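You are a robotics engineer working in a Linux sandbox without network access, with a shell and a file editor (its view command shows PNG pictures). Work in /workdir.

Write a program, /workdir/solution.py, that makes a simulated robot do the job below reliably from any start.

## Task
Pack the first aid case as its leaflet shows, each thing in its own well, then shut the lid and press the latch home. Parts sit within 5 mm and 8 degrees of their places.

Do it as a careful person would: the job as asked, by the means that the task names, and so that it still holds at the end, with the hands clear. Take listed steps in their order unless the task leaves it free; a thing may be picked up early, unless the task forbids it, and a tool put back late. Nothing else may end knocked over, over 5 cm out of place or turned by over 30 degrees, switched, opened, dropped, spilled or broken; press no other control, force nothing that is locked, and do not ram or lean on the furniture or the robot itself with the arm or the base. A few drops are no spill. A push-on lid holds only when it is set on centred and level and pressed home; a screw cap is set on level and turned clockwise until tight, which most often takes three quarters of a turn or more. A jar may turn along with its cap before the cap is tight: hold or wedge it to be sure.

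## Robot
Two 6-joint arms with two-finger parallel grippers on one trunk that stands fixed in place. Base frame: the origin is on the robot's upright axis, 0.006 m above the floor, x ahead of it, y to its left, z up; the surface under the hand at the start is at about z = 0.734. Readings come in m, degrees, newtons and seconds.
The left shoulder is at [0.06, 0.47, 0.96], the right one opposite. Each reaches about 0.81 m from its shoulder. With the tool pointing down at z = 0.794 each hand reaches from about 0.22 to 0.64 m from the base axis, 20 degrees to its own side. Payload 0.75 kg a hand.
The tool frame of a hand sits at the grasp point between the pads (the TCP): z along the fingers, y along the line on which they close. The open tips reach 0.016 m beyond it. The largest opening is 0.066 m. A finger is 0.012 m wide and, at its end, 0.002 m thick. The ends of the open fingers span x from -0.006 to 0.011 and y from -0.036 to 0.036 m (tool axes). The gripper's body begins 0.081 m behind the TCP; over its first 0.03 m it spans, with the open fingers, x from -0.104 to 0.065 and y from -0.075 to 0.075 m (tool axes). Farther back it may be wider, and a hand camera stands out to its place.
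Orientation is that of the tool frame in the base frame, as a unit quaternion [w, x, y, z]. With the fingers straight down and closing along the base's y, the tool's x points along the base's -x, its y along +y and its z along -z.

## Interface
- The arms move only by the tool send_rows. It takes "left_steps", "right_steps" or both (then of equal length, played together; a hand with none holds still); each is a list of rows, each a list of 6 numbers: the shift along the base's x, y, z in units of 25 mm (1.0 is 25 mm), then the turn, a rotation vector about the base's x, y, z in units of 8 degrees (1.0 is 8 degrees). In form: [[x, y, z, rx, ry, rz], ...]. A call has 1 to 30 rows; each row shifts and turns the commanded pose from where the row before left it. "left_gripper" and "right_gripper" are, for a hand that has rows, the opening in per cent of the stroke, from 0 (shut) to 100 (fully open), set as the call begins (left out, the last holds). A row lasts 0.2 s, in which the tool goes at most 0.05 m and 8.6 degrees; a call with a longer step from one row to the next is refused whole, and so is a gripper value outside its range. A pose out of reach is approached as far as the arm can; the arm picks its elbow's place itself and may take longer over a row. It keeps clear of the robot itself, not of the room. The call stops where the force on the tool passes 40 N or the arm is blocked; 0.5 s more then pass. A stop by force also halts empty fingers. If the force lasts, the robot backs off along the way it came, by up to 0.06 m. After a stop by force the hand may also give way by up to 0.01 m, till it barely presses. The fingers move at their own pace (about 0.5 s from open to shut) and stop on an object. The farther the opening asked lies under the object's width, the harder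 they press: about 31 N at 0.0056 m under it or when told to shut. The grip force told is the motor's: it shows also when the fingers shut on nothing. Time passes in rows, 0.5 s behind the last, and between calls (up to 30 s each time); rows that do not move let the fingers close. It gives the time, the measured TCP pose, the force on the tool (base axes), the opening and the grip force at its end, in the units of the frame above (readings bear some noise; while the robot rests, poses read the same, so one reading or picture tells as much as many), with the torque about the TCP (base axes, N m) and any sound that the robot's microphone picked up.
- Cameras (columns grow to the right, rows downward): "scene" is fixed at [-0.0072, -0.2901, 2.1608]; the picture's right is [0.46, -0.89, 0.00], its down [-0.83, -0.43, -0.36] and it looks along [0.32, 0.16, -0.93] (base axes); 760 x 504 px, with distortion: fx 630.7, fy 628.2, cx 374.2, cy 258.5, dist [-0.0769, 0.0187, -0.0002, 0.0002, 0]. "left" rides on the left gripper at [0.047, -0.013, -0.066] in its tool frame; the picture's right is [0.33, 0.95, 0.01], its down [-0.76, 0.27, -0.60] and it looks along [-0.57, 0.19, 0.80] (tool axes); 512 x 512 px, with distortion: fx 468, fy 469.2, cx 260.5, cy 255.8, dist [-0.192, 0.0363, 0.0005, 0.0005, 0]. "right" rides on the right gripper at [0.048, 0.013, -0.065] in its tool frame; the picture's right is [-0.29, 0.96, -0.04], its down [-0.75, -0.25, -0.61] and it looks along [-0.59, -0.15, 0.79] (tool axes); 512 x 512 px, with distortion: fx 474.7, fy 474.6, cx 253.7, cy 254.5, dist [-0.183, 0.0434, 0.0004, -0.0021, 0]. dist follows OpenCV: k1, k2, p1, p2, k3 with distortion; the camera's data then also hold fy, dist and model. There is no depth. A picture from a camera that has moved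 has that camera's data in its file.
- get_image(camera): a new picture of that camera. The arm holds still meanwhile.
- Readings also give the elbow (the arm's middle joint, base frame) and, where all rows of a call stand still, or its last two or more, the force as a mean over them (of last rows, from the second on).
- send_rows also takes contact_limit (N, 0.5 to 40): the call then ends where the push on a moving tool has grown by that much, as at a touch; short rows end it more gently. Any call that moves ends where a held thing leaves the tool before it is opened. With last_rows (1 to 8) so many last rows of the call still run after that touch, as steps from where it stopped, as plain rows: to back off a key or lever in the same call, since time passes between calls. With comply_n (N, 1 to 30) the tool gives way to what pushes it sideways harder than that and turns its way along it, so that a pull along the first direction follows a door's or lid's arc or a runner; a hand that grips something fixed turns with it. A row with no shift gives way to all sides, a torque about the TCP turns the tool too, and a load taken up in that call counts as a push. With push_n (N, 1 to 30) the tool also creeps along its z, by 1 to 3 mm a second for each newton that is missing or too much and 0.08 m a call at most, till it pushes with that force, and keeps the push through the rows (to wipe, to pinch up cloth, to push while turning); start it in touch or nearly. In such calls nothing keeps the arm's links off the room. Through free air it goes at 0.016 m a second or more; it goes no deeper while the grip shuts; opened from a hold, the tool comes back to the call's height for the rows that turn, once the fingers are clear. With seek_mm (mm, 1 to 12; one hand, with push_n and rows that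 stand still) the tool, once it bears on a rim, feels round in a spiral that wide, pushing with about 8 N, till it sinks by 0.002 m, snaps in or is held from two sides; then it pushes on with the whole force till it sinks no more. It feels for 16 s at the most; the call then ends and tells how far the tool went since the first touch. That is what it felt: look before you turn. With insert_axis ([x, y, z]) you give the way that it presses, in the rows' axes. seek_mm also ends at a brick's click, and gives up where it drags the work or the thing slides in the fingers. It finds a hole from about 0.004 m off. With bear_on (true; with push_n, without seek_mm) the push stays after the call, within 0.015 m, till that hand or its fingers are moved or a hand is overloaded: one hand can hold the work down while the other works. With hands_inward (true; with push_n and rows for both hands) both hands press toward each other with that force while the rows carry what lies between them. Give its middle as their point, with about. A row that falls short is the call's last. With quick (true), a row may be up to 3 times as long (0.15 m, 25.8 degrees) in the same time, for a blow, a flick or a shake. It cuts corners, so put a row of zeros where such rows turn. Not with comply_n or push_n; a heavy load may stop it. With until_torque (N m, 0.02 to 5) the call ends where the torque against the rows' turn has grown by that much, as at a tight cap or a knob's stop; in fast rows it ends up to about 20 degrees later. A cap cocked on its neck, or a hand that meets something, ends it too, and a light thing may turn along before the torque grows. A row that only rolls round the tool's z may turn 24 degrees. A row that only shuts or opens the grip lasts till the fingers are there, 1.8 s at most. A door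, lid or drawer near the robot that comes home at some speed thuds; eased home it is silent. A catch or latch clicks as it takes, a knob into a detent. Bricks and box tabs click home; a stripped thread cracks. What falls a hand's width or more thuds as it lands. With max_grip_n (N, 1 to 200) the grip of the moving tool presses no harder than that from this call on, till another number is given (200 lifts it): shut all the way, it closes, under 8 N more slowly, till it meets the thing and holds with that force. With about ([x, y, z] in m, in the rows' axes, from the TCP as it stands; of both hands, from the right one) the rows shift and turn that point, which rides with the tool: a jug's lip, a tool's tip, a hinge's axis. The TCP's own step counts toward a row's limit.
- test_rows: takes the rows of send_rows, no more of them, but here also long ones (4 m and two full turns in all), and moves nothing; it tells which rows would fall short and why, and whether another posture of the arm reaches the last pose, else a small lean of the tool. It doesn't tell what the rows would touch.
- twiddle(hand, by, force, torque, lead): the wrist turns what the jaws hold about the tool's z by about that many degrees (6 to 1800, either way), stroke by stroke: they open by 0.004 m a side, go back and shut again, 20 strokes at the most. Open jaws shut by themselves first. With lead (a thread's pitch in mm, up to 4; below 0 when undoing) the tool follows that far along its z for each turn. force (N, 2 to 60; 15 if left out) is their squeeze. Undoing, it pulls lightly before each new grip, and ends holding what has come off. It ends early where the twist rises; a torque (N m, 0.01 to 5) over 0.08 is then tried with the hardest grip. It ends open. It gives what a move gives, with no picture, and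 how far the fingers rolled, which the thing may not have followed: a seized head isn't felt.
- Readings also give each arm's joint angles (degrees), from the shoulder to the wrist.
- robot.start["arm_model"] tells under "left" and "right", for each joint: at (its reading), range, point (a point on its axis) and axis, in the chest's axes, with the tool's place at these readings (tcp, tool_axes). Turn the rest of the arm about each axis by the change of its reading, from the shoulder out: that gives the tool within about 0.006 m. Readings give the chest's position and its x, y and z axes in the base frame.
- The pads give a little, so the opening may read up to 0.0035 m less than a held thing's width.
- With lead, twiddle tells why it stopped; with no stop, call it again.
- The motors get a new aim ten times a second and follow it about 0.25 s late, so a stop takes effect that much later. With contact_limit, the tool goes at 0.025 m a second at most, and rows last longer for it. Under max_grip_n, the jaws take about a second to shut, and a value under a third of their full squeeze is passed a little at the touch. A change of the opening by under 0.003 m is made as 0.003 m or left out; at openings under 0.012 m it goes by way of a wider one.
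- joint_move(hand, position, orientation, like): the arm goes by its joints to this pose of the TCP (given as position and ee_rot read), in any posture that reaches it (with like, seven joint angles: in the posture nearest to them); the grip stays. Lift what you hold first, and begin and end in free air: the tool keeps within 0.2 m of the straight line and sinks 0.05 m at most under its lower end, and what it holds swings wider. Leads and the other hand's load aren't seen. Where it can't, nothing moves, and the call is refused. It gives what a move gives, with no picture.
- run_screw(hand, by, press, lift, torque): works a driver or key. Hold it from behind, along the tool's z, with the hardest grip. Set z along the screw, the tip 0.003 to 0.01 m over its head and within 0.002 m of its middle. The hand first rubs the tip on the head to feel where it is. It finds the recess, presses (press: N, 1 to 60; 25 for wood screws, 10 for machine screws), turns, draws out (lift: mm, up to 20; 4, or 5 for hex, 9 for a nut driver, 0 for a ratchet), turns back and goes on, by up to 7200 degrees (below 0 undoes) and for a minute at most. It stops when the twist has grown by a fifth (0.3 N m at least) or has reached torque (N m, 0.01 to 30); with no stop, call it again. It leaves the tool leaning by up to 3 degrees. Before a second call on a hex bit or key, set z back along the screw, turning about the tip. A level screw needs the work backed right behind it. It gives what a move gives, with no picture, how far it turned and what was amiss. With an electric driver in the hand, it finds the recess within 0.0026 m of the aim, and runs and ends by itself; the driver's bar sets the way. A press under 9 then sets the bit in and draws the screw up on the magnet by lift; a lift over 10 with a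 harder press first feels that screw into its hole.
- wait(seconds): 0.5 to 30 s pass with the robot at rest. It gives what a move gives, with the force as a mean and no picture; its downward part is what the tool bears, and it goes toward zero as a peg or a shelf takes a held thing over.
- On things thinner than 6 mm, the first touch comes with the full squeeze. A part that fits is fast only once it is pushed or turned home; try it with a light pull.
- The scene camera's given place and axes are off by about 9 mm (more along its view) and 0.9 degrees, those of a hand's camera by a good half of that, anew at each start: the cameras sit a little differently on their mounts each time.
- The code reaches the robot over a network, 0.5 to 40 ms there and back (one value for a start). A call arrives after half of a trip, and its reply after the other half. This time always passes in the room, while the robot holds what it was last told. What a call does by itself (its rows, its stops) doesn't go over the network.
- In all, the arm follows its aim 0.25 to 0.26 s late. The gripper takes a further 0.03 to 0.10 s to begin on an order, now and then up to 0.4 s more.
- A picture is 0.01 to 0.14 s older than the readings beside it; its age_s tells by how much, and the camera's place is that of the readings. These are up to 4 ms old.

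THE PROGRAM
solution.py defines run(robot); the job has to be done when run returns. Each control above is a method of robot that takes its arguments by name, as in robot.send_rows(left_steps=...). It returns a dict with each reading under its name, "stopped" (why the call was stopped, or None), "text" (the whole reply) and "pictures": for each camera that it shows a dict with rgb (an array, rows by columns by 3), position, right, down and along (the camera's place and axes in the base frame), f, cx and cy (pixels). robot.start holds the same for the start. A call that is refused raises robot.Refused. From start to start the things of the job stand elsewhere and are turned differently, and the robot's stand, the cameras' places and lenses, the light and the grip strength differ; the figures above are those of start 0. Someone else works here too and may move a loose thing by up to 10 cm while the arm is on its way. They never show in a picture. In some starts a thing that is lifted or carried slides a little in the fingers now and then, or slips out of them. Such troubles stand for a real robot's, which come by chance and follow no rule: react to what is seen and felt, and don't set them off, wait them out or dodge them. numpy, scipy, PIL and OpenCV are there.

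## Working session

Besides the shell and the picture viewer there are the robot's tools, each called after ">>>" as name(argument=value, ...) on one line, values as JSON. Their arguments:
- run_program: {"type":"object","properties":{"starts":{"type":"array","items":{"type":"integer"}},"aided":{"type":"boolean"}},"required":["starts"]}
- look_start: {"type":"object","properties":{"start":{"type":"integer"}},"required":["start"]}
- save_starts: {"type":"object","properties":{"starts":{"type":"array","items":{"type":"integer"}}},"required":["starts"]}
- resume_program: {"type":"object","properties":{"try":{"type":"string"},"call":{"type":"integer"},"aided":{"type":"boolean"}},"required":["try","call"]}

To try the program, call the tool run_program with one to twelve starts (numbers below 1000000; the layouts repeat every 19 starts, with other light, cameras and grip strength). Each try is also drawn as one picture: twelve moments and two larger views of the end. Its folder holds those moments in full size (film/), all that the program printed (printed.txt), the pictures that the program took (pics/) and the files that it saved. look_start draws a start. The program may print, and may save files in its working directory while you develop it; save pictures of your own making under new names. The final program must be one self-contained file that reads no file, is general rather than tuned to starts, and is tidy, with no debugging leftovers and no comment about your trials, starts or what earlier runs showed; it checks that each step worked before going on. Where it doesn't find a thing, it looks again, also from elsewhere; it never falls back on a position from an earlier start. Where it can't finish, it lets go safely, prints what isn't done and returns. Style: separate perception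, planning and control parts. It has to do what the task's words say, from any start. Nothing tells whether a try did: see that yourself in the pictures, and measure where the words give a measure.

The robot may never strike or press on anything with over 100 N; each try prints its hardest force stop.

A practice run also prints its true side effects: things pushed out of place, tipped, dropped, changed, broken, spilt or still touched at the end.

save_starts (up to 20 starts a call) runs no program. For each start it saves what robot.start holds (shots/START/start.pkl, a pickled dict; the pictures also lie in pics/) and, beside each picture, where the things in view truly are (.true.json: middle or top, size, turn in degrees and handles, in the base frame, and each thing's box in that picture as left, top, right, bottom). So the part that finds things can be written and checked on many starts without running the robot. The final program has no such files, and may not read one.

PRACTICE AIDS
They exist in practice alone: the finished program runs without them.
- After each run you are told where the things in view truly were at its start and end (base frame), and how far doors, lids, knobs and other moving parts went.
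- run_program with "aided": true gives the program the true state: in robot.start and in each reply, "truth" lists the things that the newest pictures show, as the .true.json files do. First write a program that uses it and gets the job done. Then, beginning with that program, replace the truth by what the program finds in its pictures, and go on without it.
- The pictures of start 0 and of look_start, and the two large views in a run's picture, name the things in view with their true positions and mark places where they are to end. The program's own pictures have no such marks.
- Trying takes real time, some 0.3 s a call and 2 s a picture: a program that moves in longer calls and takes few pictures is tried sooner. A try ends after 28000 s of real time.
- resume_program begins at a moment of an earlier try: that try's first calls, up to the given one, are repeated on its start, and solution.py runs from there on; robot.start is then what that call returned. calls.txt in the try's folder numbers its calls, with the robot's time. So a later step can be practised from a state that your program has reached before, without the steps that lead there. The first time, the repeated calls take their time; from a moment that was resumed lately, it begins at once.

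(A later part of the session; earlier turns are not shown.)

```bash
cd /workdir && cat src/57_closing.py src/60_control.py src/90_run.py; cat tmp/stub.py dev/lib.py; cat tmp/a.py
```

```text
DEEPEST = 0.04  # how far beyond a surface an arm is aimed, at most, to press on it


@dataclass
class Stroke:
    """Tool poses for one hand, from open space to the end of its work."""
    hand: str = None
    tools: np.ndarray = None
    cost: float = np.inf


class ClosingPlanner:
    """Finds how the hands can lower the lid and press the latch."""

    def __init__(self, world, motion):
        self.world, self.motion = world, motion

    def _reach(self, hand, tools):
        """Joint angles along rows of tool poses, and the worst strain up to each of them."""
        q = solve_joints(hand, tools)
        jump = np.abs(np.diff(q, axis=1, prepend=q[:, :1])).max(-1) > 25 * DEG
        return q, np.maximum.accumulate(np.where(jump, np.inf, self.motion.strain(hand, q)), 1)

    def _lid_holds(self, parts, corner, inward, onward, count=2500):
        """Rows of tool poses in the lid's frame, with the open jaws astride a wall near a corner.

        The hand turns a little along each row. The rim would catch on a fingertip, so each row
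        comes with the shift that takes the fingers out sideways, past that corner.
        """
        first, last = (self.motion.random.uniform([-0.9 * free - 0.1, 0.16 - 0.7 * free, -0.35], [1.2, 0.55, 0.35], (count, 1, 3))
                       for free in (1, 0))
        slant, dip, cant = np.moveaxis(first + parts[:, None] * (last - first), -1, 0)
        back, flip = np.linspace(0.014, 0.06, count)[:, None], np.resize([-90, 90], (count, 1)) * DEG
        way = unit(inward + slant[..., None] * onward - dip[..., None] * Z)
        holds = turn(2, heading(way)) @ turn(1, np.arccos(way[..., 2])) @ turn(2, cant + flip) @ shift(*-TIP)
        overlap, back = (least + np.abs(holds[..., :3, 1] @ axis) * STROKE / 2 for least, axis in ((0.015, inward), (back, onward)))
        holds[..., :3, 3] += corner + overlap[..., None] * inward - back[..., None] * onward - 0.0075 * dip[..., None] * Z
        return holds, (back + slant * overlap + 0.035)[..., None] * onward, dip > 0.15

    def lowering(self):
        """The stroke that takes the lid along its arc and slips out as low as it can."""
        world, best = self.world, Stroke()
        angles = np.r_[np.arange(world.lid, 25 * DEG, -7 * DEG), np.arange(22, 7, -2) * DEG]
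        lids, parts = world.within(CASE, lid_pose(angles)), np.minimum((world.lid - angles) / (0.8 * world.lid), 1)
        covers = Obstacles([(*cover, world.scale) for cover in world.covers()])
        rest = Obstacles.around(world, [LID, LATCH.shape])
        fall = np.r_[np.inf, np.where(angles < 55 * DEG, 0.3 * angles / DEG, np.inf)]
        for side, along, hand in itertools.product((-1, 1), (1, 0), HANDS):
            corner = (LID.middle + LID.half * [side, -1, 0]) * world.scale
            holds, exits, may_leave = self._lid_holds(parts, corner, *((Y, side * X), (-side * X, -Y))[along])
            body, (q, strain) = Body(world, hand, STROKE), self._reach(hand, lids @ holds)
            counts = (strain < 1.5).sum(1)
            efforts = (3 * strain[np.arange(len(q)), counts - 1] + 30 * (0.15 + holds[:, -1, 1, 3])
                       + 15 * (1 - np.abs(holds[..., 2, 1]).min(1)))
            for k in np.argsort(efforts + fall[counts])[:150]:
                if efforts[k] + fall[counts[k]] >= best.cost:
                    break
                swung = (lids[0] @ inverse(lids))[:, None] @ link_frames(hand, q[k])
                clear = (rest.clearance(body, q[k]) > np.minimum(0.02 * angles, 0.01)) & (covers.clearance(body, swung) > 3 * MM)
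                for count in range(min(clear.cumprod().sum(), counts[k]), 0, -1):
                    if efforts[k] + fall[count] >= best.cost or not may_leave[k, count - 1]:
                        break
                    tools = [*(lids @ holds[k])[:count], lids[count - 1] @ shift(*exits[k, count - 1]) @ holds[k, count - 1]]
                    out = self.motion.line(hand, *tools[-2:])
                    if rest.clearance(body, out).min() > 3 * MM and self.motion.strain(hand, out).max() < 2:
                        entry = self.motion.way_out(body, Obstacles.around(world), tools[0], 0.04)
                        best = best if entry is None else Stroke(hand, np.array([entry, *tools]), efforts[k] + fall[count])
                        break
        return best

    def _touching(self, hand, points, push, touched=(), extra=()):
        """The stroke of a shut hand's tip through points of the case, at the last of which it is to push."""
        world, body = self.world, Body(self.world, hand, 0.0)
        turns = to_pose(np.pad(Rotation.random(5000, self.motion.random).as_rotvec(), ((0, 0), (3, 0))))
        turns = turns[(turns[:, :3, 2] @ push > 0.4) & (turns[:, 2, 2] < 0)]
        tips = carry(turns, np.vstack([finger_points(side, 0.0, [16])[0] for side in (-1, 1)]))
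        weights = np.exp(tips @ push / MM)[..., None]
        offsets = np.vstack([points, points[-1] + DEEPEST * push]) * world.scale - (weights * tips).sum(1)[:, None] / weights.sum(1)[:, None]
        tools = world.within(CASE, np.eye(4)) @ shift(*np.moveaxis(offsets, -1, 0)) @ turns[:, None]
        q, strain = self._reach(hand, tools)
        costs = 3 * strain[:, -1] + 6 * (1 - turns[:, :3, 2] @ unit(push - 0.5 * Z))
        order = np.argsort(costs)[:np.isfinite(costs).sum()]
        clear = solve_joints(hand, shift(*world.within(CASE, np.eye(4))[:3, :3] @ push * -0.008 * (not touched)) @ tools[order, -2])
        costs[order] += tightness(Obstacles.around(world, touched, extra=extra).clearance(body, clear) - MM)
        for k in np.argsort(costs)[:min(np.isfinite(costs).sum(), 20)]:
            entry = self.motion.way_out(body, Obstacles.around(world), tools[k, 0])
            if entry is not None:
                return Stroke(hand, np.array([entry, *tools[k, :-1]]), costs[k])
        return Stroke()

    def latching(self):
        """The strokes that hold the shut case down and that fold its latch."""
        world, best = self.world, (Stroke(), Stroke())
        arc = carry(latch_pose(0.0, np.linspace(world.latch + 20 * DEG, 4 * DEG, 8)), LATCH_FACE[None])[:, 0]
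        for hand in HANDS:
            folding = self._touching(hand, arc, Y, [LATCH.shape])
            if not folding.hand:
                continue
            frames = link_frames(hand, solve_joints(hand, folding.tools[[0, 1, -1]]))
            arm = [(shape, frame[link], 1.1) for link, shape in {**LIMBS, 5: HAND}.items() for frame in frames]
            for x in (0, -40, 40, -80, 80):
                points = carry(lid_pose(0.0), np.array([(x, -115, 41 + gap) for gap in (15, 0)]) * MM)
                holding = self._touching(other_hand(hand), points, -Z, extra=arm)
                holding.cost += (x / 40) ** 2
                best = min(best, (holding, folding), key=lambda pair: pair[0].cost + pair[1].cost)
        return best


# ==================================================================================================
# Control
# ==================================================================================================

FRICTION = np.array([0.15, 0.48, 0.3, 0.14, 0.17, 0.18]) * DEG  # how far an unloaded joint trails
DRAG = np.array([0, 0.066, 0.015, 0.03, 0.06, 0]) * DEG  # how much farther for each N m of weight
SAG = np.array([0, 0.145, 0.08, 0.56, 0.27, 0]) * DEG  # how far it sinks for each N m of weight


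class Setback(Exception):
    """A step did not go as planned; the job takes stock and tries again."""

    def __init__(self, reason, gravity=1):
        super().__init__(reason)
        self.gravity = gravity


def lost(thing):
    thing.astray = True
    return Setback(f"the {thing.kind.name} is not where it should be")


class Arm:
    """Moves one arm along joint paths, leading it by what its weight and friction will take."""

    def __init__(self, robot, world, hand):
        self.robot, self.world, self.hand = robot, world, hand
        self.reply = robot.start
        self.lead = np.zeros(6)
        self.command = self._command(world.stances[hand].q, self.lead)
        self.learning = 1.0
        self.gripped = None  # the width at which the jaws shut

    def _command(self, q, lead):
        weight = weight_torques(self.hand, q)
        return tool_pose(self.hand, q - SAG * weight + (FRICTION + DRAG * np.abs(weight)) * lead)

    def _send(self, poses, **options):
        poses = np.concatenate([[self.command], poses])
        moves = np.diff(poses[:, :3, 3], axis=0) / 0.025
        turns = to_step(poses[1:] @ inverse(poses[:-1]))[:, 3:] / (8 * DEG)
        rows = np.c_[moves, turns].tolist()
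        for first in range(0, len(rows), 30):
            self.reply = self.robot.send_rows(**{f"{self.hand}_steps": rows[first:first + 30]}, **options)
            for hand in HANDS:
                self.world.move(hand, read_joints(self.reply, hand), self.reply[f"{hand}_width"])
            if self.reply["stopped"]:
                self.command, self.learning = read_tool(self.reply, self.hand), 1.0
                raise Setback(self.reply["stopped"])
        self.command = poses[-1]

    def follow(self, legs, pace=0.04, learning=0.2, **options):
        """Go along legs (arrays of true joint angles), easing in and out of each."""
        rows, here = [], self.world.stances[self.hand].q
        state = self.world.state
        for leg in legs:
            way = np.vstack([here, leg - self.world.zero(self.hand) - state[DRIFT[self.hand]]])
            way[1:] += np.clip((way[1:] - here) / (0.2 * DEG) + self.world.stances[self.hand].sense, -1, 1) * state[PLAY[self.hand]]
            rows += self._rows(way, pace)
            here = way[-1]
        self._send(self._limit([self.command] + rows), **options)
        miss = read_tool(self.reply, self.hand)[:3, 3] - tool_pose(self.hand, here)[:3, 3]
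        if learning and np.linalg.norm(miss) < (0.03 if self.learning > 0.4 else 0.008):
            error = to_step(inverse(tool_pose(self.hand, here)) @ read_tool(self.reply, self.hand)) * [0, 0, 0, 1, 1, 1]
            gain, self.learning = max(learning, self.learning), self.learning / (1 + self.learning)
            self.command = shift(*gain * miss) @ self.command @ to_pose(gain * error)

    def _rows(self, way, pace):
        tools = tool_pose(self.hand, way)
        turning = np.linalg.norm(to_step(inverse(tools[:-1]) @ tools[1:])[:, 3:], axis=1)
        marks = np.r_[0, np.cumsum(np.maximum(travel(way[1:], way[:-1]) / pace, turning / (7 * DEG)) + 1e-6)]
        count = int(marks[-1]) + 3
        speed = np.minimum(np.minimum(np.arange(1, count + 1) / 2, np.arange(count, 0, -1) / 3), 1)
        at = np.r_[0, np.cumsum(speed)] / speed.sum() * marks[-1]
        q = np.stack([np.interp(at, marks, column) for column in way.T], 1)
        leads = []
        for change in np.diff(q, axis=0):
            self.lead = np.clip(0.5 * self.lead + change * count / (0.08 * DEG), -1, 1)
            leads.append(self.lead)
        return list(self._command(q, np.array(leads[:1] + leads)))

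    @staticmethod
    def _limit(poses):
        """The poses after the first, with more put in wherever a row would be too long."""
        result = []
        for a, b in zip(poses, poses[1:]):
            step = to_step(inverse(a) @ b)
            count = 1 + int(max(np.linalg.norm(step[:3]) / 0.049, np.linalg.norm(step[3:]) / (8.4 * DEG)))
            result += list(a @ to_pose(np.arange(1, count + 1)[:, None] / count * step))
        return result

    def grip(self, opening, squeeze=None):
        options = {f"{self.hand}_gripper": float(np.clip(100 * opening / STROKE, 0, 100))}
        if squeeze:
            options["max_grip_n"] = squeeze
        self.gripped = STROKE if squeeze else None
        self._send([self.command], **options)
        self.gripped = self.world.stances[self.hand].opening if squeeze else None
        return self.world.stances[self.hand].opening

    def holds(self):
        return self.gripped is not None and self.world.stances[self.hand].opening > max(self.gripped - 10 * MM, MM)

    def presses(self, force):
        return self.reply[f"{self.hand}_gripper_force"] > force



PATIENCE = 25


class Job:
    def __init__(self, robot):
        self.world = world = World(robot.start)
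        motion, eyes = MotionPlanner(world), Eyes(robot, world)
        self.planner, self.hands = PackingPlanner(world, motion), Hands(robot, world, motion, eyes)
        self.survey, self.packer = Survey(world, self.hands, eyes), Packer(world, self.hands, eyes, self.planner)
        self.case_planner = CasePlanner(world, self.planner)
        self.setbacks = 0

    def next_moves(self):
        move = self.planner.packing_move() or self.planner.freeing_move()
        moves = [move] if move else self.case_planner.moves(self.planner.pairs())
        if not moves:
            raise Setback("no hand can bring the next thing to its place")
        return moves

    def persist(self, step):
        """Run a step till it goes through, putting things right after each setback."""
        while True:
            try:
                for hand in HANDS:
                    self.packer.free(hand)
                for thing in [thing for thing in self.world.things if thing.astray]:
                    self.survey.find_again(thing)
                self.survey.search([])
                return step()
            except Setback as setback:
                self.setbacks += setback.gravity
                if self.setbacks > PATIENCE:
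                    raise
                print(f"Trying again: {setback}.")

    def pack(self):
        while not all(self.world.filled(seat) for seat in SEATS):
            for move in self.next_moves():
                self.packer.carry_out(move)
exec(open('/workdir/dev/lib.py').read())
PATIENCE=2
def run(robot):
    job=begin(robot,('018_start1',456)); w=job.world
    try: job.persist(job.pack)
    except Exception as e: print(repr(e)[:100]); log(traceback.format_exc())
    checkpoint(); print(G.r.n,round(time.process_time()))
import sys,os,pickle,time,json,glob,functools
os.environ['OMP_NUM_THREADS']=os.environ['OPENBLAS_NUM_THREADS']='1'
for _f in sorted(glob.glob('/workdir/src/*.py')): exec(compile(open(_f).read(),_f,'exec'))
np.set_printoptions(suppress=True,linewidth=200,precision=3)
SC=[1.0339,1.0125,0.9924,0.969,0.973,0.9887,0.9441,0.9869,0.939,0.9576,1.0191,0.9761,0.9829,0.9842,0.9451,0.9663,0.9483,0.971,0.9623]
exec(open('/workdir/dev/data.py').read())
exec(open('/workdir/dev/rec.py').read())
exec(compile(open('/workdir/dev/harness.py').read(),'harness','exec'))
exec(open('/workdir/dev/lib.py').read())
F=None
for d,lat in (('029_start1',[69.7,7.6,0,0,0,0,0]),('027_start1',[69.8,69.8,7,4.5,6.5]),('026_start1',[68]),('010_start2',[70]*12),('010_start3',[70]*12)):
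  for i,(n,w,v,o) in zip(lat,views_of(d)):
    if not w.first(CASE): continue
    E=Eyes(None,w); F=F or Finder(w,E); F.world,F.eyes=w,E; w.loosen(w.first(CASE),doubt(3,3,0,0,0,1)); c=E.confirm(v,w.first(CASE)); t=time.time()
    if d=='026_start1': c=F.moved_case(v); print(st6(w.pose(w.first(CASE))))
    r=F.covers(v); cam=w.camera(v); L=w.covers()[1][1]
    if r or d[1]=='2': print(d,n,c,r,i,dg([w.lid,w.latch]),mm((inverse(L)@cam)[:3,3]),round(time.time()-t,1))
```

```bash
cd /workdir && cat src/70_job.py
```

```text
PARKED = np.array([14, -20, 85, 0, 110, 0]) * DEG
ON_TABLE, IN_GRIP, TUMBLED = doubt(4, 4, 0.4, 0.3, 0.3, 6), doubt(1.5, 0.6, 1.5, 2, 3, 2), doubt(5, 5, 5, 10, 10, 10)


class Hands:
    """Moves the two arms about and looks at things with them."""

    def __init__(self, robot, world, motion, eyes):
        self.world, self.motion, self.eyes = world, motion, eyes
        self.arms = {hand: Arm(robot, world, hand) for hand in HANDS}

    def grip(self, hand, opening, squeeze=None):
        return self.arms[hand].grip(opening, squeeze)

    def slide(self, hand, tool, pace=0.02, **options):
        self.arms[hand].follow([self.motion.line(hand, self.world.tool(hand), tool)], pace, **options)

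    def settle(self, hand, tool, within):
        """Go to a pose and correct what the joints' friction leaves over."""
        for _ in range(4):
            miss = self.world.tool(hand)[:3, 3] - tool[:3, 3]
            if np.linalg.norm(miss * [1, 1, 0.4]) < within:
                break
            self.slide(hand, tool, 0.01, learning=0.6)

    def go(self, hand, q):
        route = self.motion.route(hand, q)
        if route is None:
            raise Setback("no free way for the arm")
        self.arms[hand].follow([via[None] for via in route])

    def way_out(self, hand, tool, without=(), least=0.03):
        obstacles = Obstacles.around(self.world, without)
        pose = self.motion.way_out(Body.now(self.world, hand), obstacles, tool, least)
        if pose is None:
            raise Setback("no room for the hand")
        return pose

    def withdraw(self, hand, without=()):
        tool = self.world.tool(hand)
        try:
            pose = self.way_out(hand, tool, without)
        except Setback:
            pose = shift(*0.1 * unit(Z - tool[:3, 2])) @ tool
        self.slide(hand, pose, 0.012)

    def park(self, hand):
        if travel(self.world.joints(hand), PARKED * MIRROR[hand]) > 0.05:
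            self.go(hand, PARKED * MIRROR[hand])

    def rise(self, hand):
        """Go straight up as far as there is room, to pass over whatever may stand near, and park."""
        world = self.world
        tools = shift(z=np.arange(0, world.table + 0.16 - world.tool(hand)[2, 3], 0.01)) @ world.tool(hand)
        q = solve_joints(hand, tools)
        gap = Obstacles.around(world, arm=other_hand(hand)).clearance(Body.now(world, hand), q)
        clear = (gap >= np.minimum(gap[:1], 0.01)) & np.isfinite(self.motion.strain(hand, q)) & (travel(q, q[:1]) < 0.35)
        if clear[:3].sum() == 3:
            self.slide(hand, tools[np.logical_and.accumulate(clear)][-1])
        self.park(hand)

    def look_at(self, hand, points, distance, least=0.0, **preferences):
        """A view of the points from a good place, or None if the hand can get to none."""
        if not self.world.load(hand) and self.world.stances[hand].opening < STROKE - 4 * MM:
            self.grip(hand, STROKE)
        for q, share in self.motion.viewpoints(hand, points, distance, **preferences)[:5]:
            if share > least and self.motion.route(hand, q):
                self.go(hand, q)
                return self.eyes.take(hand)
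        return None


class Survey:
    """Finds out where everything is, and how the arms err."""

    def __init__(self, world, hands, eyes):
        self.world, self.hands, self.eyes, self.finder = world, hands, eyes, Finder(world, eyes)

    def begin(self):
        world, views = self.world, []
        for hand in HANDS:
            self.hands.slide(hand, shift(z=max(1.15 - world.tool(hand)[2, 3], 0.01)) @ world.tool(hand))
        for hand in HANDS:
            self.hands.park(hand)
        area = np.mgrid[0.27:0.8:0.035, -0.78:0.6:0.035, 0:1].reshape(3, -1).T + (world.table + 0.015) * Z
        for view in self.sweep(area, views, 0.45, 14):
            if self.finder.things([CASE], [view], doubt(10, 10, 0.3, 0.1, 0.1, 5)):
                break
        else:
            raise Setback("the case is nowhere to be seen")
        world.loosen(world.first(CASE), doubt(40, 40, 0, 0, 0, 6))
        self.eyes.confirm(view, world.first(CASE))
        for hand in (view.hand, other_hand(view.hand)):
            views += self.calibrate(hand)
        list(self.sweep(area, views, 0.45, 8))
        self.finder.desk(views)
        self.finder.leaflet(views)
        world.unknown = 0.125
        self.search(views)
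        world.unknown = 0.0

    def calibrate(self, hand):
        """Look at the case with the wrist turned in many ways."""
        case, views, good = self.world.first(CASE), [], 0
        for roll in (0, 70, 140, -70, -140, -30, 30, 100, -100):
            near = np.array([45, 0, 70, 0, 90, roll]) * DEG * MIRROR[hand]
            view = self.hands.look_at(hand, self.world.points(case), 0.38, near=near, effort=1.0)
            if view:
                views.append(view)
                good += bool(self.eyes.confirm(view, case))
            if good == 5:
                break
        self.hands.park(hand)
        return views

    def sweep(self, area, views, distance, most):
        """Adds views, and yields them, till nearly all free points of the area are seen twice."""
        world = self.world
        if world.first(CASE):
            local = carry(scaled(inverse(world.within(CASE, np.eye(4))), 1), area)
            area = area[(block_distance(local - CASE_BULK.middle, CASE_BULK.blocks[0, 3:]) > 0.01) | (local[:, 2] > 0.04)]
        seen = sum((self.eyes.in_sight(view, area) for view in views), np.zeros(len(area)))
        for _ in range(most):
            wanted = np.vstack([area[seen < 2], area[seen < 1]])
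            if len(wanted) < 0.03 * len(area) + 1:
                break
            left = wanted[:, 1] > -0.03
            hand = HANDS[int(left.mean() < 0.5)]
            self.hands.park(other_hand(hand))
            view = self.hands.look_at(hand, wanted[left == (hand == "left")], distance, effort=0.05)
            if view:
                views.append(view)
                seen += self.eyes.in_sight(view, area)
                yield view

    def search(self, views):
        """Find all that is missing on the table, and make sure of each thing by a closer look."""
        world = self.world
        area = carry(shift(z=world.table + 0.015) @ world.desk, np.mgrid[-0.33:0.25:0.03, -0.58:0.59:0.03, 0:1].reshape(3, -1).T)
        behind = carry(inverse(world.leaflet[1]), area)
        area = area[(behind[:, 2] > 0) | (np.abs(behind[:, 1]) > world.leaflet[0].half[1])]
        for distance in (0.4, 0.33, 0.28, 0.28):
            self.make_sure(self.finder.things(world.missing(), views, ON_TABLE))
            if not world.missing():
                return
            views = list(self.sweep(area, [], distance, 10))
        raise Setback("not found: " + ", ".join(kind.name for kind in world.missing()), 10)

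    def find_again(self, thing):
        """Look for a thing around where it was, then in the case, then everywhere."""
        world, kind = self.world, thing.kind
        place, contents = world.pose(thing)[:3, 3] * [1, 1, 0], world.contents(thing)
        world.things = [other for other in world.things if other is not thing and other not in contents]
        around = np.mgrid[-0.12:0.13:0.03, -0.12:0.13:0.03, 0:1].reshape(3, -1).T
        around = around[np.linalg.norm(around, axis=1) < 0.135] + place + (world.table + 0.015) * Z
        for hand in HANDS:
            self.hands.rise(hand)
        world.unknown = 0.3 if kind is CASE else 0.125
        self.make_sure(self.finder.things([kind], list(self.sweep(around, [], 0.32, 4)), ON_TABLE))
        if kind in world.missing() and kind is not CASE:
            inside = carry(world.within(CASE, np.eye(4)), np.mgrid[-0.11:0.12:0.02, -0.06:0.07:0.02, 0.07:0.12:0.04].reshape(3, -1).T)
            self.make_sure(self.finder.things([kind], list(self.sweep(inside, [], 0.28, 3)), TUMBLED, True))
            for found, seat in itertools.product(world.all(kind), SEATS):
                if seat.kind is kind and not found.seat and seat.takes(world.pose(found), world.seat_pose(seat)):
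                    world.put(found, world.pose(found), doubt(*seat.play), world.first(seat.holder))
                    found.seat = seat
        for other in contents:
            other.holder = world.first(kind) if other.holder is thing else other.holder
        world.things += contents * bool(world.first(kind))
        if not world.first(CASE):
            raise Setback("the case is nowhere to be seen")
        self.search([])
        world.unknown = 0.0

    def make_sure(self, things):
        world, waiting = self.world, sorted(things, key=lambda thing: self.world.pose(thing)[1, 3])
        doubted = []
        while waiting:
            first = waiting[0]
            place = world.pose(first)[:3, 3]
            group = [thing for thing in waiting if np.linalg.norm(world.pose(thing)[:3, 3] - place) < 0.15 and first not in doubted]
            hand = HANDS[int(place[1] < 0)]
            self.hands.park(other_hand(hand))
            view = self.hands.look_at(hand, np.vstack([world.points(thing, most=20) for thing in group + [first]]), 0.26)
            if view:
                self.eyes.confirm(view, world.first(CASE))
                waiting = [thing for thing in waiting if not self.eyes.certain(view, thing)]
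            if first in waiting and first in doubted:
                waiting.remove(first)
                world.things.remove(first)
            doubted.append(first)


class Packer:
    """Carries out single moves of things."""

    def __init__(self, world, hands, eyes, planner):
        self.world, self.hands, self.eyes, self.planner = world, hands, eyes, planner
        self.widths = dict.fromkeys(HANDS, 0.0)  # of what each hand gripped last

    def review(self, view, thing):
        """Check the case and the loose things in a view; tells whether `thing` is where it should be."""
        world = self.world
        others = [other for other in world.things if other is not thing and (other.holder is None or other.kind is TRAY)]
        for other in others:
            self.eyes.confirm(view, other)
        return self.eyes.confirm(view, thing)

    def seize(self, move):
        world, hands, hand, thing = self.world, self.hands, move.hand, move.thing
        hands.park(other_hand(hand))
        planned = world.pose(thing)
        world.loosen(thing, doubt(2, 2, 0, 0, 0, 2))
        view = hands.look_at(hand, world.points(thing), 0.13 + 1.5 * thing.kind.shape.reach,
                             near=solve_joints(hand, planned @ move.grip), effort=1.0, slant=(0, 60))
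        if view and self.review(view, thing) is False:
            raise lost(thing)
        obstacles = Obstacles.around(world, [thing, *move.nudged] if move.width > 0.01 else [])
        plays = np.array([24, 18, 12] if move.width > 0.01 and not move.nudged else [12]) * MM
        plays = plays if np.allclose(move.grip, move.held) else np.array([STROKE])
        hands.grip(hand, hands.motion.opening(hand, obstacles, world.pose(thing) @ move.grip, move.width + plays))
        entry = hands.way_out(hand, world.pose(thing) @ move.grip, move.nudged, 0.04)
        hands.go(hand, solve_joints(hand, entry))
        back = unit(entry[:3, 3] - (world.pose(thing) @ move.grip)[:3, 3])
        hands.slide(hand, shift(*0.025 * back) @ world.pose(thing) @ move.grip, 0.012, learning=0.7)
        if self.review(self.eyes.take(hand), thing) is False:
            raise lost(thing)
        hands.settle(hand, world.pose(thing) @ move.grip, 1.3 * MM)
        self.widths[hand] = move.width
        for bite in thing.kind.bites:
            width = hands.grip(hand, move.width - bite, thing.kind.squeeze)
            if hands.arms[hand].presses(0.25):
                break
        self.widths[hand] = max(width, move.width)
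        if not max(move.width - 16 * MM, MM) < width < move.width + 8 * MM:
            raise Setback(f"the grip on the {thing.kind.name} failed")

    def pick(self, move):
        world, hand, thing = self.world, move.hand, move.thing
        self.seize(move)
        slip = to_step(inverse(world.tool(hand)) @ world.pose(thing) @ move.held) * [1, 0, 1, 0, 1, 0]
        world.put(thing, world.tool(hand) @ to_pose(slip) @ inverse(move.held), IN_GRIP, hand)
        thing.seat = None

    def slide_case(self, move):
        world, hands, hand, case = self.world, self.hands, move.hand, move.thing
        self.seize(move)
        grip, before = inverse(world.pose(case)) @ world.tool(hand), world.pose(case)
        try:
            hands.slide(hand, shift(z=-MM) @ move.goal @ shift(z=(before - move.goal)[2, 3]) @ grip, 0.008, learning=0.0)
        finally:
            hands.grip(hand, move.width + PICK_PLAY)
            step = to_step(inverse(before) @ world.tool(hand) @ inverse(grip)) * [1, 1, 0, 0, 0, 1]
            world.put(case, before @ to_pose(step), doubt(7, 7, 0.3, 0.1, 0.1, 7))
        hands.withdraw(hand)

    def inspect_load(self, hand):
        """Measure how the held thing sits in the fingers; tells how far it has shifted."""
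        world, arm, thing = self.world, self.hands.arms[hand], self.world.load(hand)
        before, view = world.in_hand(thing), self.eyes.take(hand)
        for spread in (doubt(0.7, 0.2, 0.7, 0.4, 1.5, 0.4), doubt(5, 0.5, 5, 1.5, 8, 1.5)):
            world.loosen(thing, spread)
            if seen := self.review(view, thing):
                break
        if not arm.holds() or not (seen or arm.presses(0.7)):
            world.put(thing, world.pose(thing), ON_TABLE)
            raise lost(thing)
        return offset(thing.kind, before, world.in_hand(thing))

    def witness(self, hand, seat):
        """Let the other hand look at the held thing, if the holding hand's own camera can't place it."""
        world, thing, other = self.world, self.world.load(hand), other_hand(hand)
        foot = inverse(world.pose(thing))[:3, :3] @ Z * -seat.kind.rests[seat.rest][2, 3]
        spread = world.uncertainty(lambda state: carry(inverse(world.pose(world.first(seat.holder), state)) @ world.pose(thing, state), foot[None])[:, 0, :2])
        if np.sqrt(np.trace(spread)) > 0.7 * MM:
            points = np.vstack([world.points(thing, most=50), world.points(world.first(CASE), most=15)])
            view = self.hands.look_at(other, points, 0.22, 0.1, slant=(25, 75), rises=(-0.05, 0.0, 0.05), effort=0.05)
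            if view:
                self.review(view, thing)

    def place(self, move):
        world, hands, hand, thing, goal = self.world, self.hands, move.hand, move.thing, move.goal
        seat = goal if isinstance(goal, Seat) else None

        def holder():
            return world.holder_pose(seat) if seat else shift(z=world.table)

        def aim(lift):
            return shift(z=lift) @ holder() @ target @ inverse(world.in_hand(thing))

        hands.withdraw(hand, move.nudged)
        self.inspect_load(hand)
        for attempt in range(5):
            pose = self.planner.placing(thing, move.width, goal)
            if pose is None:
                raise Setback(f"the {thing.kind.name} sits badly in the fingers")
            target, lift = inverse(holder()) @ pose, 0.012
            if seat:
                bottom = world.points(thing, world.seat_pose(seat))[:, 2].min()
                lift = max(bottom + seat.depth * MM * world.scale - world.points(thing, pose)[:, 2].min() + 0.006, 0.0)
            hands.park(other_hand(hand))
            hands.go(hand, solve_joints(hand, hands.way_out(hand, aim(lift), least=0.02)))
            if self.inspect_load(hand) > 3 * MM and attempt < 2:
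                continue
            entry = world.tool(hand)[:3, 3] - aim(lift)[:3, 3]
            for part in (0.8, 0.3, 0.0)[int(np.linalg.norm(entry) < 0.05):]:
                hands.slide(hand, shift(*part * entry * [part, part, 1]) @ aim(lift), 0.012, learning=0.7)
            if seat:
                self.inspect_load(hand)
                self.witness(hand, seat)
                hands.settle(hand, aim(lift), 0.8 * MM)
            if self.lower(hand, aim, lift):
                break
            hands.slide(hand, aim(lift), 0.01)
            hands.park(other_hand(hand))
            hands.withdraw(hand)
        else:
            raise Setback(f"the {thing.kind.name} won't go in")
        self.let_go(move, seat)

    def lower(self, hand, aim, lift):
        """Lower the held thing by stages; tells whether it went all the way."""
        height = (lift - 0.02) * (lift > 0.028)
        self.hands.slide(hand, aim(height), 0.006, learning=0.0)
        self.inspect_load(hand)
        if self.world.tool(hand)[2, 3] - aim(height)[2, 3] > max(0.4 * (lift - height), 5 * MM):
            return False
        if height:
            self.hands.slide(hand, aim(0.0), 0.008, learning=0.0)
        return True

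    def let_go(self, move, seat):
        world, hands, hand, thing = self.world, self.hands, move.hand, move.thing
        pose = world.pose(thing)
        obstacles, openings = Obstacles.around(world), move.width + thing.kind.release + np.array([11, 7, 3, 0]) * MM
        opening = hands.grip(hand, hands.motion.opening(hand, obstacles, world.tool(hand), openings))
        ideal = (world.seat_pose(seat) if seat else move.goal) @ thing.kind.symmetry
        ideal = ideal[np.argmin(np.linalg.norm(ideal - pose, axis=(1, 2)))]
        world.put(thing, ideal, doubt(2.5, 2.5, 2.5, 3, 3, 3) if seat else ON_TABLE, seat and world.first(seat.holder))
        if opening < move.width + 3 * MM:
            hands.slide(hand, shift(z=0.01) @ world.tool(hand), 0.006, learning=0.0)
            hands.grip(hand, hands.motion.opening(hand, obstacles, world.tool(hand), openings + 4 * MM))
        hands.park(other_hand(hand))
        hands.withdraw(hand, [thing])

    def verify(self, move):
        thing = move.thing
        for _ in range(2):
            view = self.hands.look_at(move.hand, self.world.points(thing), 0.15 + 1.5 * thing.kind.shape.reach)
            if view and self.review(view, thing):
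                return
        raise lost(thing)

    def verify_seat(self, hand, thing, seat):
        """Weigh, in one view or more, whether the thing sits in its seat or askew."""
        world, views = self.world, []
        ideal = scaled(seat.pose, world.scale)
        for _ in range(3):
            view = self.hands.look_at(hand, world.points(thing), 0.14 + 1.5 * thing.kind.shape.reach, slant=(10, 45),
                                      unlike=[world.camera(view)[:3, 3] for view in views])
            if not view:
                break
            views.append(view)
            self.review(view, thing.holder)
            seated, _ = self.eyes.suppose(views, thing, ideal, doubt(*seat.play))
            free, pose = self.eyes.suppose(views, thing, ideal, doubt(4, 4, 5, 5, 5, 5))
            close = seat.takes(pose, ideal)
            if seated > 0.27 and seated > free * (0.8 if close or len(views) > 1 else 1):
                world.put(thing, world.seat_pose(seat), doubt(*seat.play), thing.holder)
                self.eyes.confirm(view, thing)
                thing.seat = seat
                return
        if not views or free < (0.25 if close else 0.35):
            raise lost(thing)
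        world.put(thing, world.holder_pose(seat) @ pose, doubt(1, 1, 1, 1, 1, 1), thing.holder)
        if not close:
            raise Setback(f"the {thing.kind.name} sits askew")
        thing.seat = seat

    def free(self, hand):
        """After a setback: put down what the hand holds, and bring it out into the open."""
        world, hands, thing = self.world, self.hands, self.world.load(hand)
        width = self.widths[hand]
        if thing:
            self.inspect_load(hand)
            for rests in (thing.kind.rests[:1], thing.kind.rests):
                spots = self.planner.spots(thing, Obstacles.around(world), rests)
                goal = self.planner.placing(thing, width, spots) if len(spots) else None
                if goal is not None:
                    move = Move(thing, hand, None, None, width, goal, 0.0)
                    self.place(move)
                    return self.verify(move)
            raise Setback(f"there is no place to put the {thing.kind.name} down")
        astray = [thing for thing in world.things if thing.astray and thing.kind is not CASE]
        obstacles = Obstacles.around(world, astray)
        if hands.arms[hand].gripped is not None:
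            hands.grip(hand, hands.motion.opening(hand, obstacles, world.tool(hand), width + np.array([16, 12, 8]) * MM))
        if obstacles.clearance(Body.now(world, hand), world.joints(hand)[None])[0] < 0.015:
            hands.withdraw(hand, astray)

    def carry_out(self, move):
        if move.thing.kind is CASE:
            self.slide_case(move)
        else:
            self.pick(move)
            self.place(move)
        if isinstance(move.goal, Seat):
            self.verify_seat(move.hand, move.thing, move.goal)
        else:
            self.verify(move)
```

```bash
cd /workdir && cat src/50_plan.py; cat dev/harness.py
```

```text
# ==================================================================================================
# Planning
# ==================================================================================================

FAR = 0.022  # clearances beyond this count as all the same
BIG = 3000
ROOM = (Shape().block((-BIG, BIG), (-BIG, BIG), (-BIG, 0)).block((345, BIG), (-BIG, BIG), (-BIG, BIG))
        .block((-BIG, BIG), (-BIG, -595), (-BIG, BIG)).block((-120, 350), (610, BIG), (0, 25))
        .block((130, 350), (610, BIG), (0, 220)))  # the table, its two walls, the next bench with its gear
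STAND = Shape().block((-400, 185), (-600, 600), (0, 835)).block((-60, 60), (-60, 60), (0, 2200))
HAND = Shape().block((-106, 75), (-76, 76), (-215, -60)).block((-30, 33), (-62, 62), (-60, 16))
PALM_SPHERES = spheres_in(PALM, 11 * MM) + [0, 0, 0, 2 * MM]
LIMB_SPHERES = {link: spheres_in(shape, 40 * MM) for link, shape in LIMBS.items()}


def other_hand(hand):
    return HANDS[hand == "left"]


def travel(a, b):
    """Roughly how far the farthest-moving part of an arm goes between two postures."""
    return np.linalg.norm((a - b) * [0.6, 0.6, 0.42, 0.2, 0.22, 0.11], axis=-1)


def tightness(gap):
    return np.where(gap > 0, 8 * np.exp(-np.abs(gap) / 0.003), np.inf)


class Body:
    """An arm, with what it holds, as small clusters of spheres on its links."""

    SIZE = 24

    def __init__(self, world, hand, opening, load=None, limbs=True):
        fingers = [finger_points(side, opening, np.arange(16, -73, -4.4)) for side in (-1, 1)]
        lens = np.r_[world.mount(hand)[:3, 3] + [3 * MM, 0, -13 * MM], 21 * MM]
        groups = [(5, np.pad(np.reshape(fingers, (-1, 3)), ((0, 0), (0, 1)))), (5, np.vstack([PALM_SPHERES, lens]))]
        if limbs:
            groups += LIMB_SPHERES.items()
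        if load is not None:
            groups.append((5, np.pad(load, ((0, 0), (0, 1)))))
        clusters = [(link, cluster) for link, spheres in groups for cluster in self._split(spheres)]
        self.hand, self.links = hand, np.array([link for link, _ in clusters])
        self.spheres = np.array([cluster for _, cluster in clusters], np.float32)
        centres = self.spheres[..., :3]
        self.middles = (centres.max(1) + centres.min(1)) / 2
        self.reaches = (np.linalg.norm(centres - self.middles[:, None], axis=-1) + self.spheres[..., 3]).max(1)

    @classmethod
    def now(cls, world, hand):
        thing = world.load(hand)
        return cls(world, hand, world.stances[hand].opening, thing and world.points(thing, world.in_hand(thing)))

    def _split(self, spheres):
        if len(spheres) <= self.SIZE:
            return [np.resize(spheres, (self.SIZE, 4))]
        order = np.argsort(spheres[:, np.ptp(spheres[:, :3], axis=0).argmax()])
        return [cluster for half in np.array_split(spheres[order], 2) for cluster in self._split(half)]


class Obstacles:
    """The blocks of shapes, each given with its pose and scale."""

    def __init__(self, placed):
        self.to_local = np.concatenate([inverse(pose @ shift(*shape.blocks[:, :3].T * scale))
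                                        for shape, pose, scale in placed]).astype(np.float32)
        self.sizes = np.vstack([shape.blocks[:, 3:] * scale for shape, _, scale in placed]).astype(np.float32)

    @classmethod
    def around(cls, world, without=(), arm=None, rises=(0.0,), extra=()):
        """The room and the things in it; also an arm, as it stands and as it may rise or sink."""
        placed = [(thing.kind.shape, world.pose(thing)) for thing in world.things
                  if thing not in without and (thing.holder not in HANDS or thing.holder == arm)]
        if world.first(CASE) not in without:
            placed += [cover for cover in world.covers() if cover[0] not in without]
        placed = [(ROOM, shift(z=world.table) @ world.desk, 1), (STAND, np.eye(4), 1), *extra,
                  *((shape, pose, world.scale) for shape, pose in placed)]
        if world.leaflet:
            placed.append((*world.leaflet, 1))
        if world.unknown:
            placed.append((Shape().block((230, 950), (-900, 650), (0, world.unknown / MM)), shift(z=world.table), 1))
        if arm:
            frames = link_frames(arm, world.joints(arm))
            placed += [(shape, shift(z=rise) @ frames[link], 1) for link, shape in {**LIMBS, 5: HAND}.items() for rise in rises]
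        return cls(placed)

    def distances(self, points):
        """From each point to each block."""
        local = points.astype(np.float32) @ self.to_local[:, :3, :3].reshape(-1, 3).T
        return block_distance(local.reshape(points.shape[:-1] + (-1, 3)) + self.to_local[:, :3, 3], self.sizes)

    def room(self, points):
        """From each point to the nearest obstacle other than the table, which comes first."""
        return self.distances(points)[..., 1:].min(-1)

    def clearance(self, body, postures):
        """The body's least distance from the obstacles, for rows of joint angles or of link frames."""
        result = np.full(len(postures), FAR)
        for first in range(0, len(postures), 100):
            part = postures[first:first + 100]
            frames = link_frames(body.hand, part) if part.ndim == 2 else np.broadcast_to(part, (len(part), 6, 4, 4))
            frames = frames.astype(np.float32)[:, body.links]
            rough = self.distances(carry(frames, body.middles[:, None])[:, :, 0]) - body.reaches[:, None]
            row, cluster, block = np.nonzero(rough < FAR)
            spheres = body.spheres[cluster]
            local = carry(self.to_local[block] @ frames[row, cluster], spheres[..., :3])
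            gaps = block_distance(local, self.sizes[block, None]) - spheres[..., 3]
            np.minimum.at(result, first + row, gaps.min(1, initial=FAR))
        return result


class MotionPlanner:
    """Postures and ways for one arm at a time."""

    def __init__(self, world):
        self.world = world
        self.random = np.random.default_rng(0)

    def strain(self, hand, q):
        """How close joint angles come to the ends of their ranges; infinite beyond them."""
        read = q - self.world.zero(hand)
        slack = np.minimum(read - LOWEST, HIGHEST - read) / (np.array([3, 3, 9, 3, 6, 3]) * DEG)
        return np.where(slack.min(-1) > 0, 2 * np.exp(-np.maximum(slack, 0)).sum(-1), np.inf)

    def line(self, hand, start, end):
        """Joint angles along a straight way of the tool."""
        step = to_step(inverse(start) @ end)
        count = 2 + int(max(np.linalg.norm(step[:3]) / 0.012, np.linalg.norm(step[3:]) / (5 * DEG)))
        return solve_joints(hand, start @ to_pose(np.linspace(0, 1, count)[1:, None] * step))

    def way_out(self, body, obstacles, tool, least=0.03):
        """A tool pose in open space with a clear straight way to this one, or None."""
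        ways = [carry(turn(2, a * DEG) @ turn(1, b * DEG), Z[None])[0] for b in (12, 30, 55) for a in range(0, 360, 45)]
        ways = np.array([Z, -tool[:3, 2], unit(Z - tool[:3, 2]), unit(Z - tool[2, 1] * tool[:3, 1])] + ways)
        lengths = np.r_[0:20:4, 20:151:10] * MM
        poses = shift(*np.moveaxis(ways[:, None] * lengths[:, None], -1, 0)) @ tool
        q = solve_joints(body.hand, poses)
        gap = obstacles.clearance(body, q.reshape(-1, 6)).reshape(q.shape[:2])
        barred = (np.abs(q - q[0, 0]).max(-1) > 70 * DEG) | (gap < min(gap[0, 0], 0) - MM)
        risk = np.where(barred, np.inf, np.exp(-np.maximum(gap, -6 * MM) / 0.003))
        strain = self.strain(body.hand, q)
        strain[:, :4] = np.minimum(strain[:, :4], 3)
        cost = (np.cumsum(risk, 1) + 0.1 * np.maximum.accumulate(strain, 1) + lengths
                + 0.3 * (1 - ways[:, 2:]) + 100 * np.maximum(0.019 - gap, 0))
        cost[(lengths < least) | (gap < 0.007)] = np.inf
        return poses[np.unravel_index(cost.argmin(), cost.shape)] if np.isfinite(cost.min()) else None

    def opening(self, hand, obstacles, tool, openings):
        """The first of the openings that leaves the fingers room, or else the last one."""
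        q, openings = solve_joints(hand, tool)[None], np.minimum(openings, STROKE)
        gaps = [obstacles.clearance(Body(self.world, hand, opening), q)[0] for opening in openings]
        return next(opening for opening, gap in zip(openings, gaps) if gap >= min(gaps[-1], 1.5 * MM + (opening - openings[-1]) / 3))

    def route(self, hand, end):
        """Postures to go through to another one, straight in joint space; None if there is no way."""
        return next(filter(None, (self._route(hand, end, margin * MM) for margin in (21, 15, 10, 7))), None)

    def _route(self, hand, end, margin):
        body, start = Body.now(self.world, hand), self.world.joints(hand)
        obstacles = Obstacles.around(self.world, arm=other_hand(hand))
        at_ends = obstacles.clearance(body, np.array([start, end]))

        def clear(a, b):
            way = np.linspace(a, b, 3 + int(travel(a, b) / 0.015))
            needed = [gap - 2 * MM + 0.1 * travel(way, q) for gap, q in zip(at_ends, (start, end))]
            return np.all(obstacles.clearance(body, way) >= np.minimum(np.minimum(*needed), margin))

        if clear(start, end):
            return [end]
        part = self.random.choice([0, 0, 0.25, 0.5, 0.75, 1, 1], (400, 1))
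        lift, fold = self.random.uniform(0, 1, (2, 400, 1)) ** 1.5
        change = lift * [0, -55, 0, 0, 35, 0] + fold * [0, -35, 55, 0, -15, 0]
        vias = start + part * (end - start) + (change + (lift + fold) * self.random.normal(0, 10, (400, 6))) * DEG
        nearby = shift(*self.random.normal(0.05 * Z, 0.07, (100, 3)).T)[:, None] @ tool_pose(hand, np.array([start, end]))
        vias = self.random.permutation(np.vstack([vias, *solve_joints(hand, nearby)]))
        vias = vias[np.isfinite(self.strain(hand, vias))]
        nodes = np.vstack([start, end, vias[obstacles.clearance(body, vias) > margin][:180]])
        lengths, passed = travel(nodes[:, None], nodes) + 0.12, set()
        for _ in range(500):
            after = dijkstra(lengths, indices=1, return_predecessors=True)[1]
            if after[0] < 0:
                break
            path = [0]
            while path[-1] != 1:
                path.append(after[path[-1]])
            for a, b in zip(path, path[1:]):
                if (a, b) not in passed and not clear(nodes[a], nodes[b]):
                    lengths[a, b] = lengths[b, a] = np.inf
                    lengths[[k for k in (a, b) if k > 1]] += 0.03
                    break
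                passed.add((a, b))
            else:
                return list(nodes[path[1:]])
        return None

    def viewpoints(self, hand, points, distance, near=None, effort=0.25, slant=(0, 50), rises=(0.0,), unlike=()):
        """Postures from which the hand's camera sees much of the points, with that share, best first."""
        world, count = self.world, 4000
        lens, points = world.lenses[hand], thin_out(points, 80)
        aims = points[self.random.choice(len(points), (count, 3))].mean(1)
        angles = self.random.uniform([-180, slant[0], -180], [180, slant[1], 180], (count, 3)).T * DEG
        cameras = (shift(*aims.T) @ turn(2, angles[0]) @ turn(1, angles[1]) @ turn(2, angles[2])
                   @ shift(z=distance * self.random.uniform(0.85, 1.6, count)) @ DOWN @ turn(0, -7 * DEG))
        q = solve_joints(hand, cameras @ inverse(world.mount(hand)))
        keep = self.strain(hand, q) < 1.5
        q, cameras = q[keep], cameras[keep]
        local = carry(inverse(cameras), points)
        sharpness = np.minimum(distance / np.linalg.norm(local, axis=-1), 1)
        seen = sharpness * lens.shows(lens.project(local)) * (local[..., 2] > 0.08) / len(points)
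        loss = effort * travel(q, world.joints(hand) if near is None else near) + 0.3 * (1 + cameras[:, 2, 2])
        for place in unlike:
            parallax = np.linalg.norm(unit(cameras[:, :3, 3] - points.mean(0)) - unit(place - points.mean(0)), axis=1)
            loss += np.exp(-(parallax / 0.45) ** 2)
        order = np.argsort(loss - seen.sum(1))[:500]
        obstacles = Obstacles.around(world, arm=other_hand(hand), rises=rises)
        order = order[obstacles.clearance(Body.now(world, hand), q[order]) >= FAR][:60]
        solids = world.solids(np.eye(4))
        del solids[len(world.things) + HANDS.index(hand)]
        veils = [(shape, scaled(pose, 1 / world.scale)) for shape, pose in world.covers()]
        for k in order:
            to_camera = scaled(inverse(cameras[k]), 1 / world.scale)
            for group, through in ((solids, 0.0), (veils, 0.4)):
                depth = trace([(shape, to_camera @ pose) for shape, pose in group], local[k] / local[k, :, 2:], Z)[0]
                seen[k] *= np.where(depth * world.scale > local[k, :, 2] - 3 * MM, 1, through)
        order = order[np.argsort(loss[order] - seen[order].sum(1) / seen[order].sum(1).max(initial=0.2))]
        return [(q[k], seen[k].sum()) for k in order]


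import io,traceback
class Pk(pickle.Pickler):
    def persistent_id(s,o):
        if isinstance(o,Kind): return ('k',o.name)
        if isinstance(o,Seat): return ('s',SEATS.index(o))
        if isinstance(o,type) and globals().get(o.__name__) is o: return ('c',o.__name__)
        if isinstance(o,Recorder): return ('r',0)
class Up(pickle.Unpickler):
    def persistent_load(s,p): return {'k':KINDS,'s':SEATS,'c':globals(),'r':[getattr(s,'robot',None)]}[p[0]][p[1]]
def dumps(o): f=io.BytesIO(); Pk(f).dump(o); return f.getvalue()
def loads(b,robot=None): u=Up(io.BytesIO(b)); u.robot=robot; return u.load()
def snap(w):
    L=w.lenses; w.lenses=None; b=dumps(w); w.lenses=L; return b
class G: log=None; r=None; job=None; pic=0
def log(*a):
    if G.log: print(f'[{G.r.n}]',*a,file=G.log,flush=True)
def mm(v): return ' '.join(f'{x*1e3:.1f}' for x in v)
def dg(v): return ' '.join(f'{x/DEG:.1f}' for x in v)
def st6(T): s=to_step(T); return f'({mm(s[:3])} | {dg(s[3:])})'
def short(k): return {'small':k.name[6:10],'first':'case','lift ':'tray','plast':'reel','red b':'pot'}.get(k.name[:5],k.name[:5].strip())
def hook(cls,name):
    def deco(f):
        old=getattr(cls,name); setattr(cls,name,lambda s,*a,**k:f(old,s,*a,**k))
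    return deco
def install():
    @hook(Eyes,'take')
    def _(old,s,hand):
        v=old(s,hand); G.r.note('view',dict(n=G.r.n,world=snap(s.world),gain=v.picture.gain.copy(),tag=sys._getframe(2).f_code.co_name)); log('PIC',hand[0],*[f.name for f in traceback.extract_stack()[:-2] if ('70_' in f.filename or '80_' in f.filename) and f.name!='look_at'][-2:]); return v
    @hook(Eyes,'examine')
    def _(old,s,v,t,*a):
        m=old(s,v,t,*a)
        if m and sys._getframe(2).f_code.co_name not in('_try','suppose') and sys._getframe(3).f_code.co_name!='suppose' and (t.holder or t.kind is CASE or m.score<.3 or m.surprise>4 or t is getattr(G,'thing',0)): log(f'   {short(t.kind)} sc {m.score:.2f} col {m.colour:.2f} sh {m.share:.2f} n {m.count} sur {m.surprise:.1f}')
        return m
    @hook(Eyes,'suppose')
    def _(old,s,V,t,p,sp):
        r=old(s,V,t,p,sp); log(f'   suppose {len(V)} {r[0]:.2f}',mm((r[1]-p)[:3,3]),dg([twist(t.kind,r[1],p)])); return r
    @hook(Arm,'follow')
    def _(old,s,legs,*a,**k):
        q0=s.world.stances[s.hand].q; T0=s.world.tool(s.hand)
        try: old(s,legs,*a,**k)
        finally:
            T=tool_pose(s.hand,legs[-1][-1]); W=s.world.tool(s.hand); who=sys._getframe(3).f_code.co_name
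            if who not in('look_at','park'): log(' move',s.hand[0],who,'by',mm(T[:3,3]-T0[:3,3]),'miss',mm(W[:3,3]-T[:3,3]),'|',dg(to_step(W@inverse(T))[3:]),'F',np.round(s.reply[s.hand+'_force']),'w',s.reply[s.hand+'_width'],s.reply['stopped'] or '',s.reply.get('sound') or '')
            G.r.note('follow',dict(h=s.hand,who=who,q0=q0,goal=legs[-1][-1],got=s.world.joints(s.hand),lead=s.lead))
    @hook(Arm,'grip')
    def _(old,s,o,*a,**k):
        r=old(s,o,*a,**k); log(f' grip {s.hand[0]} {o*1e3:.1f} -> {r*1e3:.1f}',s.reply[s.hand+'_gripper_force'],s.reply.get('sound') or ''); return r
    @hook(Packer,'inspect_load')
    def _(old,s,h,*a):
        t=s.world.load(h); b=s.world.in_hand(t); r=old(s,h,*a); log(' load shift',st6(shift(*-PAD)@s.world.in_hand(t)@inverse(b)@shift(*PAD))); return r
    @hook(Packer,'witness')
    def _(old,s,h,seat,*a):
        w=s.world; t=w.load(h); f=lambda:inverse(w.holder_pose(seat))@w.pose(t); b=f(); r=old(s,h,seat,*a); log(' witness shift',mm(f()[:3,3]-b[:3,3]),'|',dg(to_step(f()@inverse(b))[3:])); return r
    @hook(Packer,'let_go')
    def _(old,s,m,seat):
        w=s.world
        if seat: H=inverse(w.holder_pose(seat)); log(' release at',mm((H@w.pose(m.thing)-H@w.seat_pose(seat))[:3,3]),dg([twist(m.thing.kind,w.pose(m.thing),w.seat_pose(seat))]),'tilt',dg([np.arccos(-w.tool(m.hand)[2,2])]))
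        return old(s,m,seat)
    @hook(Packer,'carry_out')
    def _(old,s,m):
        w=s.world; checkpoint(); G.thing=m.thing; txt=f'{short(m.thing.kind)} {m.hand[0]} {"seat" if isinstance(m.goal,Seat) else "spot"} c{m.cost:.0f}'; log('MOVE',txt,'grip',st6(m.grip),'cpu',round(time.process_time())); n=G.r.n
        try: old(s,m)
        finally:
            if isinstance(m.goal,Seat) and m.thing in w.things: H=inverse(w.holder_pose(m.goal)); txt+=' ['+mm((H@w.pose(m.thing)-H@w.seat_pose(m.goal))[:3,3])+' / '+dg([twist(m.thing.kind,w.pose(m.thing),w.seat_pose(m.goal))])+']'
            log('DONE',txt,repr(sys.exc_info()[1] or ''))
def checkpoint():
    os.makedirs('ck',exist_ok=True); import zlib; open(f'ck/{G.r.n}.pkl','wb').write(zlib.compress(dumps(G.job),1))
def load_job(d,n,robot=None):
    import zlib; return loads(zlib.decompress(open(f'/workdir/runs/{d}/ck/{n}.pkl','rb').read()),robot)
def begin(robot,resume=None):
    G.r=Recorder(robot); G.log=open('log.txt','w'); install()
    if resume: G.job=load_job(*resume,G.r); G.r.n=resume[1]; refresh(G.job)
    else: G.job=Job(G.r)
    return G.job
def views_of(d,want=None):
    """(call number, world before the view was used, view, reply)"""
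    for n,kw,o in records(d):
        if n=='get_image': last=o; h=kw['camera']
        elif n=='note' and kw=='view' and (want is None or o['n'] in want):
            w=loads(o['world']); p=Picture(last['pictures'][h]); p.hide_fingers(w.mount(h),w.stances[h].opening); p.gain=o['gain']; v=View(h,p,w.stances,classify(p)); v.tag=o['tag']; yield o['n'],w,v,last
            if want is not None and o['n']>=max(want): return
def survey_report(w,s):
    """errors of found things against the truth, after removing the best rigid plane motion"""
    T=[(KINDS[t['name']],item_pose(t,s)) for t in truths(s) if t['name'] in KINDS]; P=[]
    for t in w.things:
        c=[p for k,p in T if k is t.kind]
        if c: P.append((t,w.pose(t),min(c,key=lambda p:np.linalg.norm((p-w.pose(t))[:2,3]))))
    if not P: return 'nothing'
    d=np.array([(a-b)[:3,3] for t,a,b in P]); m=np.median(d,0)
    out=f'n {len(w.things)} scale {w.scale-SC[s%19]:+.3f} med {mm(m)} '
    for (t,a,b),e in zip(P,d-m):
        if np.linalg.norm(e)>.005 or twist(t.kind,a,b)>3*DEG: out+=f'{short(t.kind)} {np.linalg.norm(e)*1e3:.0f}/{twist(t.kind,a,b)/DEG:.0f} '
    return out+' missing '+','.join(short(k) for k in w.missing())
def start_no(): return int(os.getcwd().split('start')[-1])
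def refresh(job):
    """give an old checkpoint the parts that the code has gained since"""
    if not hasattr(job,'case_planner'): job.case_planner=CasePlanner(job.world,job.planner)
    job.setbacks=0
    if not hasattr(job.packer,'widths'):
        job.packer.widths=dict.fromkeys(HANDS,.03)
        for h,a in job.hands.arms.items():
            q=job.world.stances[h].q; old=tool_pose(h,q-np.array([0,.18,.04,.6,.3,0])*DEG*weight_torques(h,q)+np.array([.16,1.08,.3,.14,.18,.17])*DEG*a.lead); new=a._command(q,a.lead); a.command=a.command@inverse(old)@new; a.learning=1.
    for a in job.hands.arms.values(): a.gripped=getattr(a,'gripped',None)
def cached_case_moves(job,key):
    f=f'/workdir/tmp/casemoves_{key}.pkl'; w=job.world
    if not os.path.exists(f): ms=job.case_planner.moves(); open(f,'wb').write(dumps([(w.things.index(m.thing),m) for m in ms]))
    ms=loads(open(f,'rb').read())
    for i,m in ms: m.thing=w.things[i]
    return [m for i,m in ms]
```

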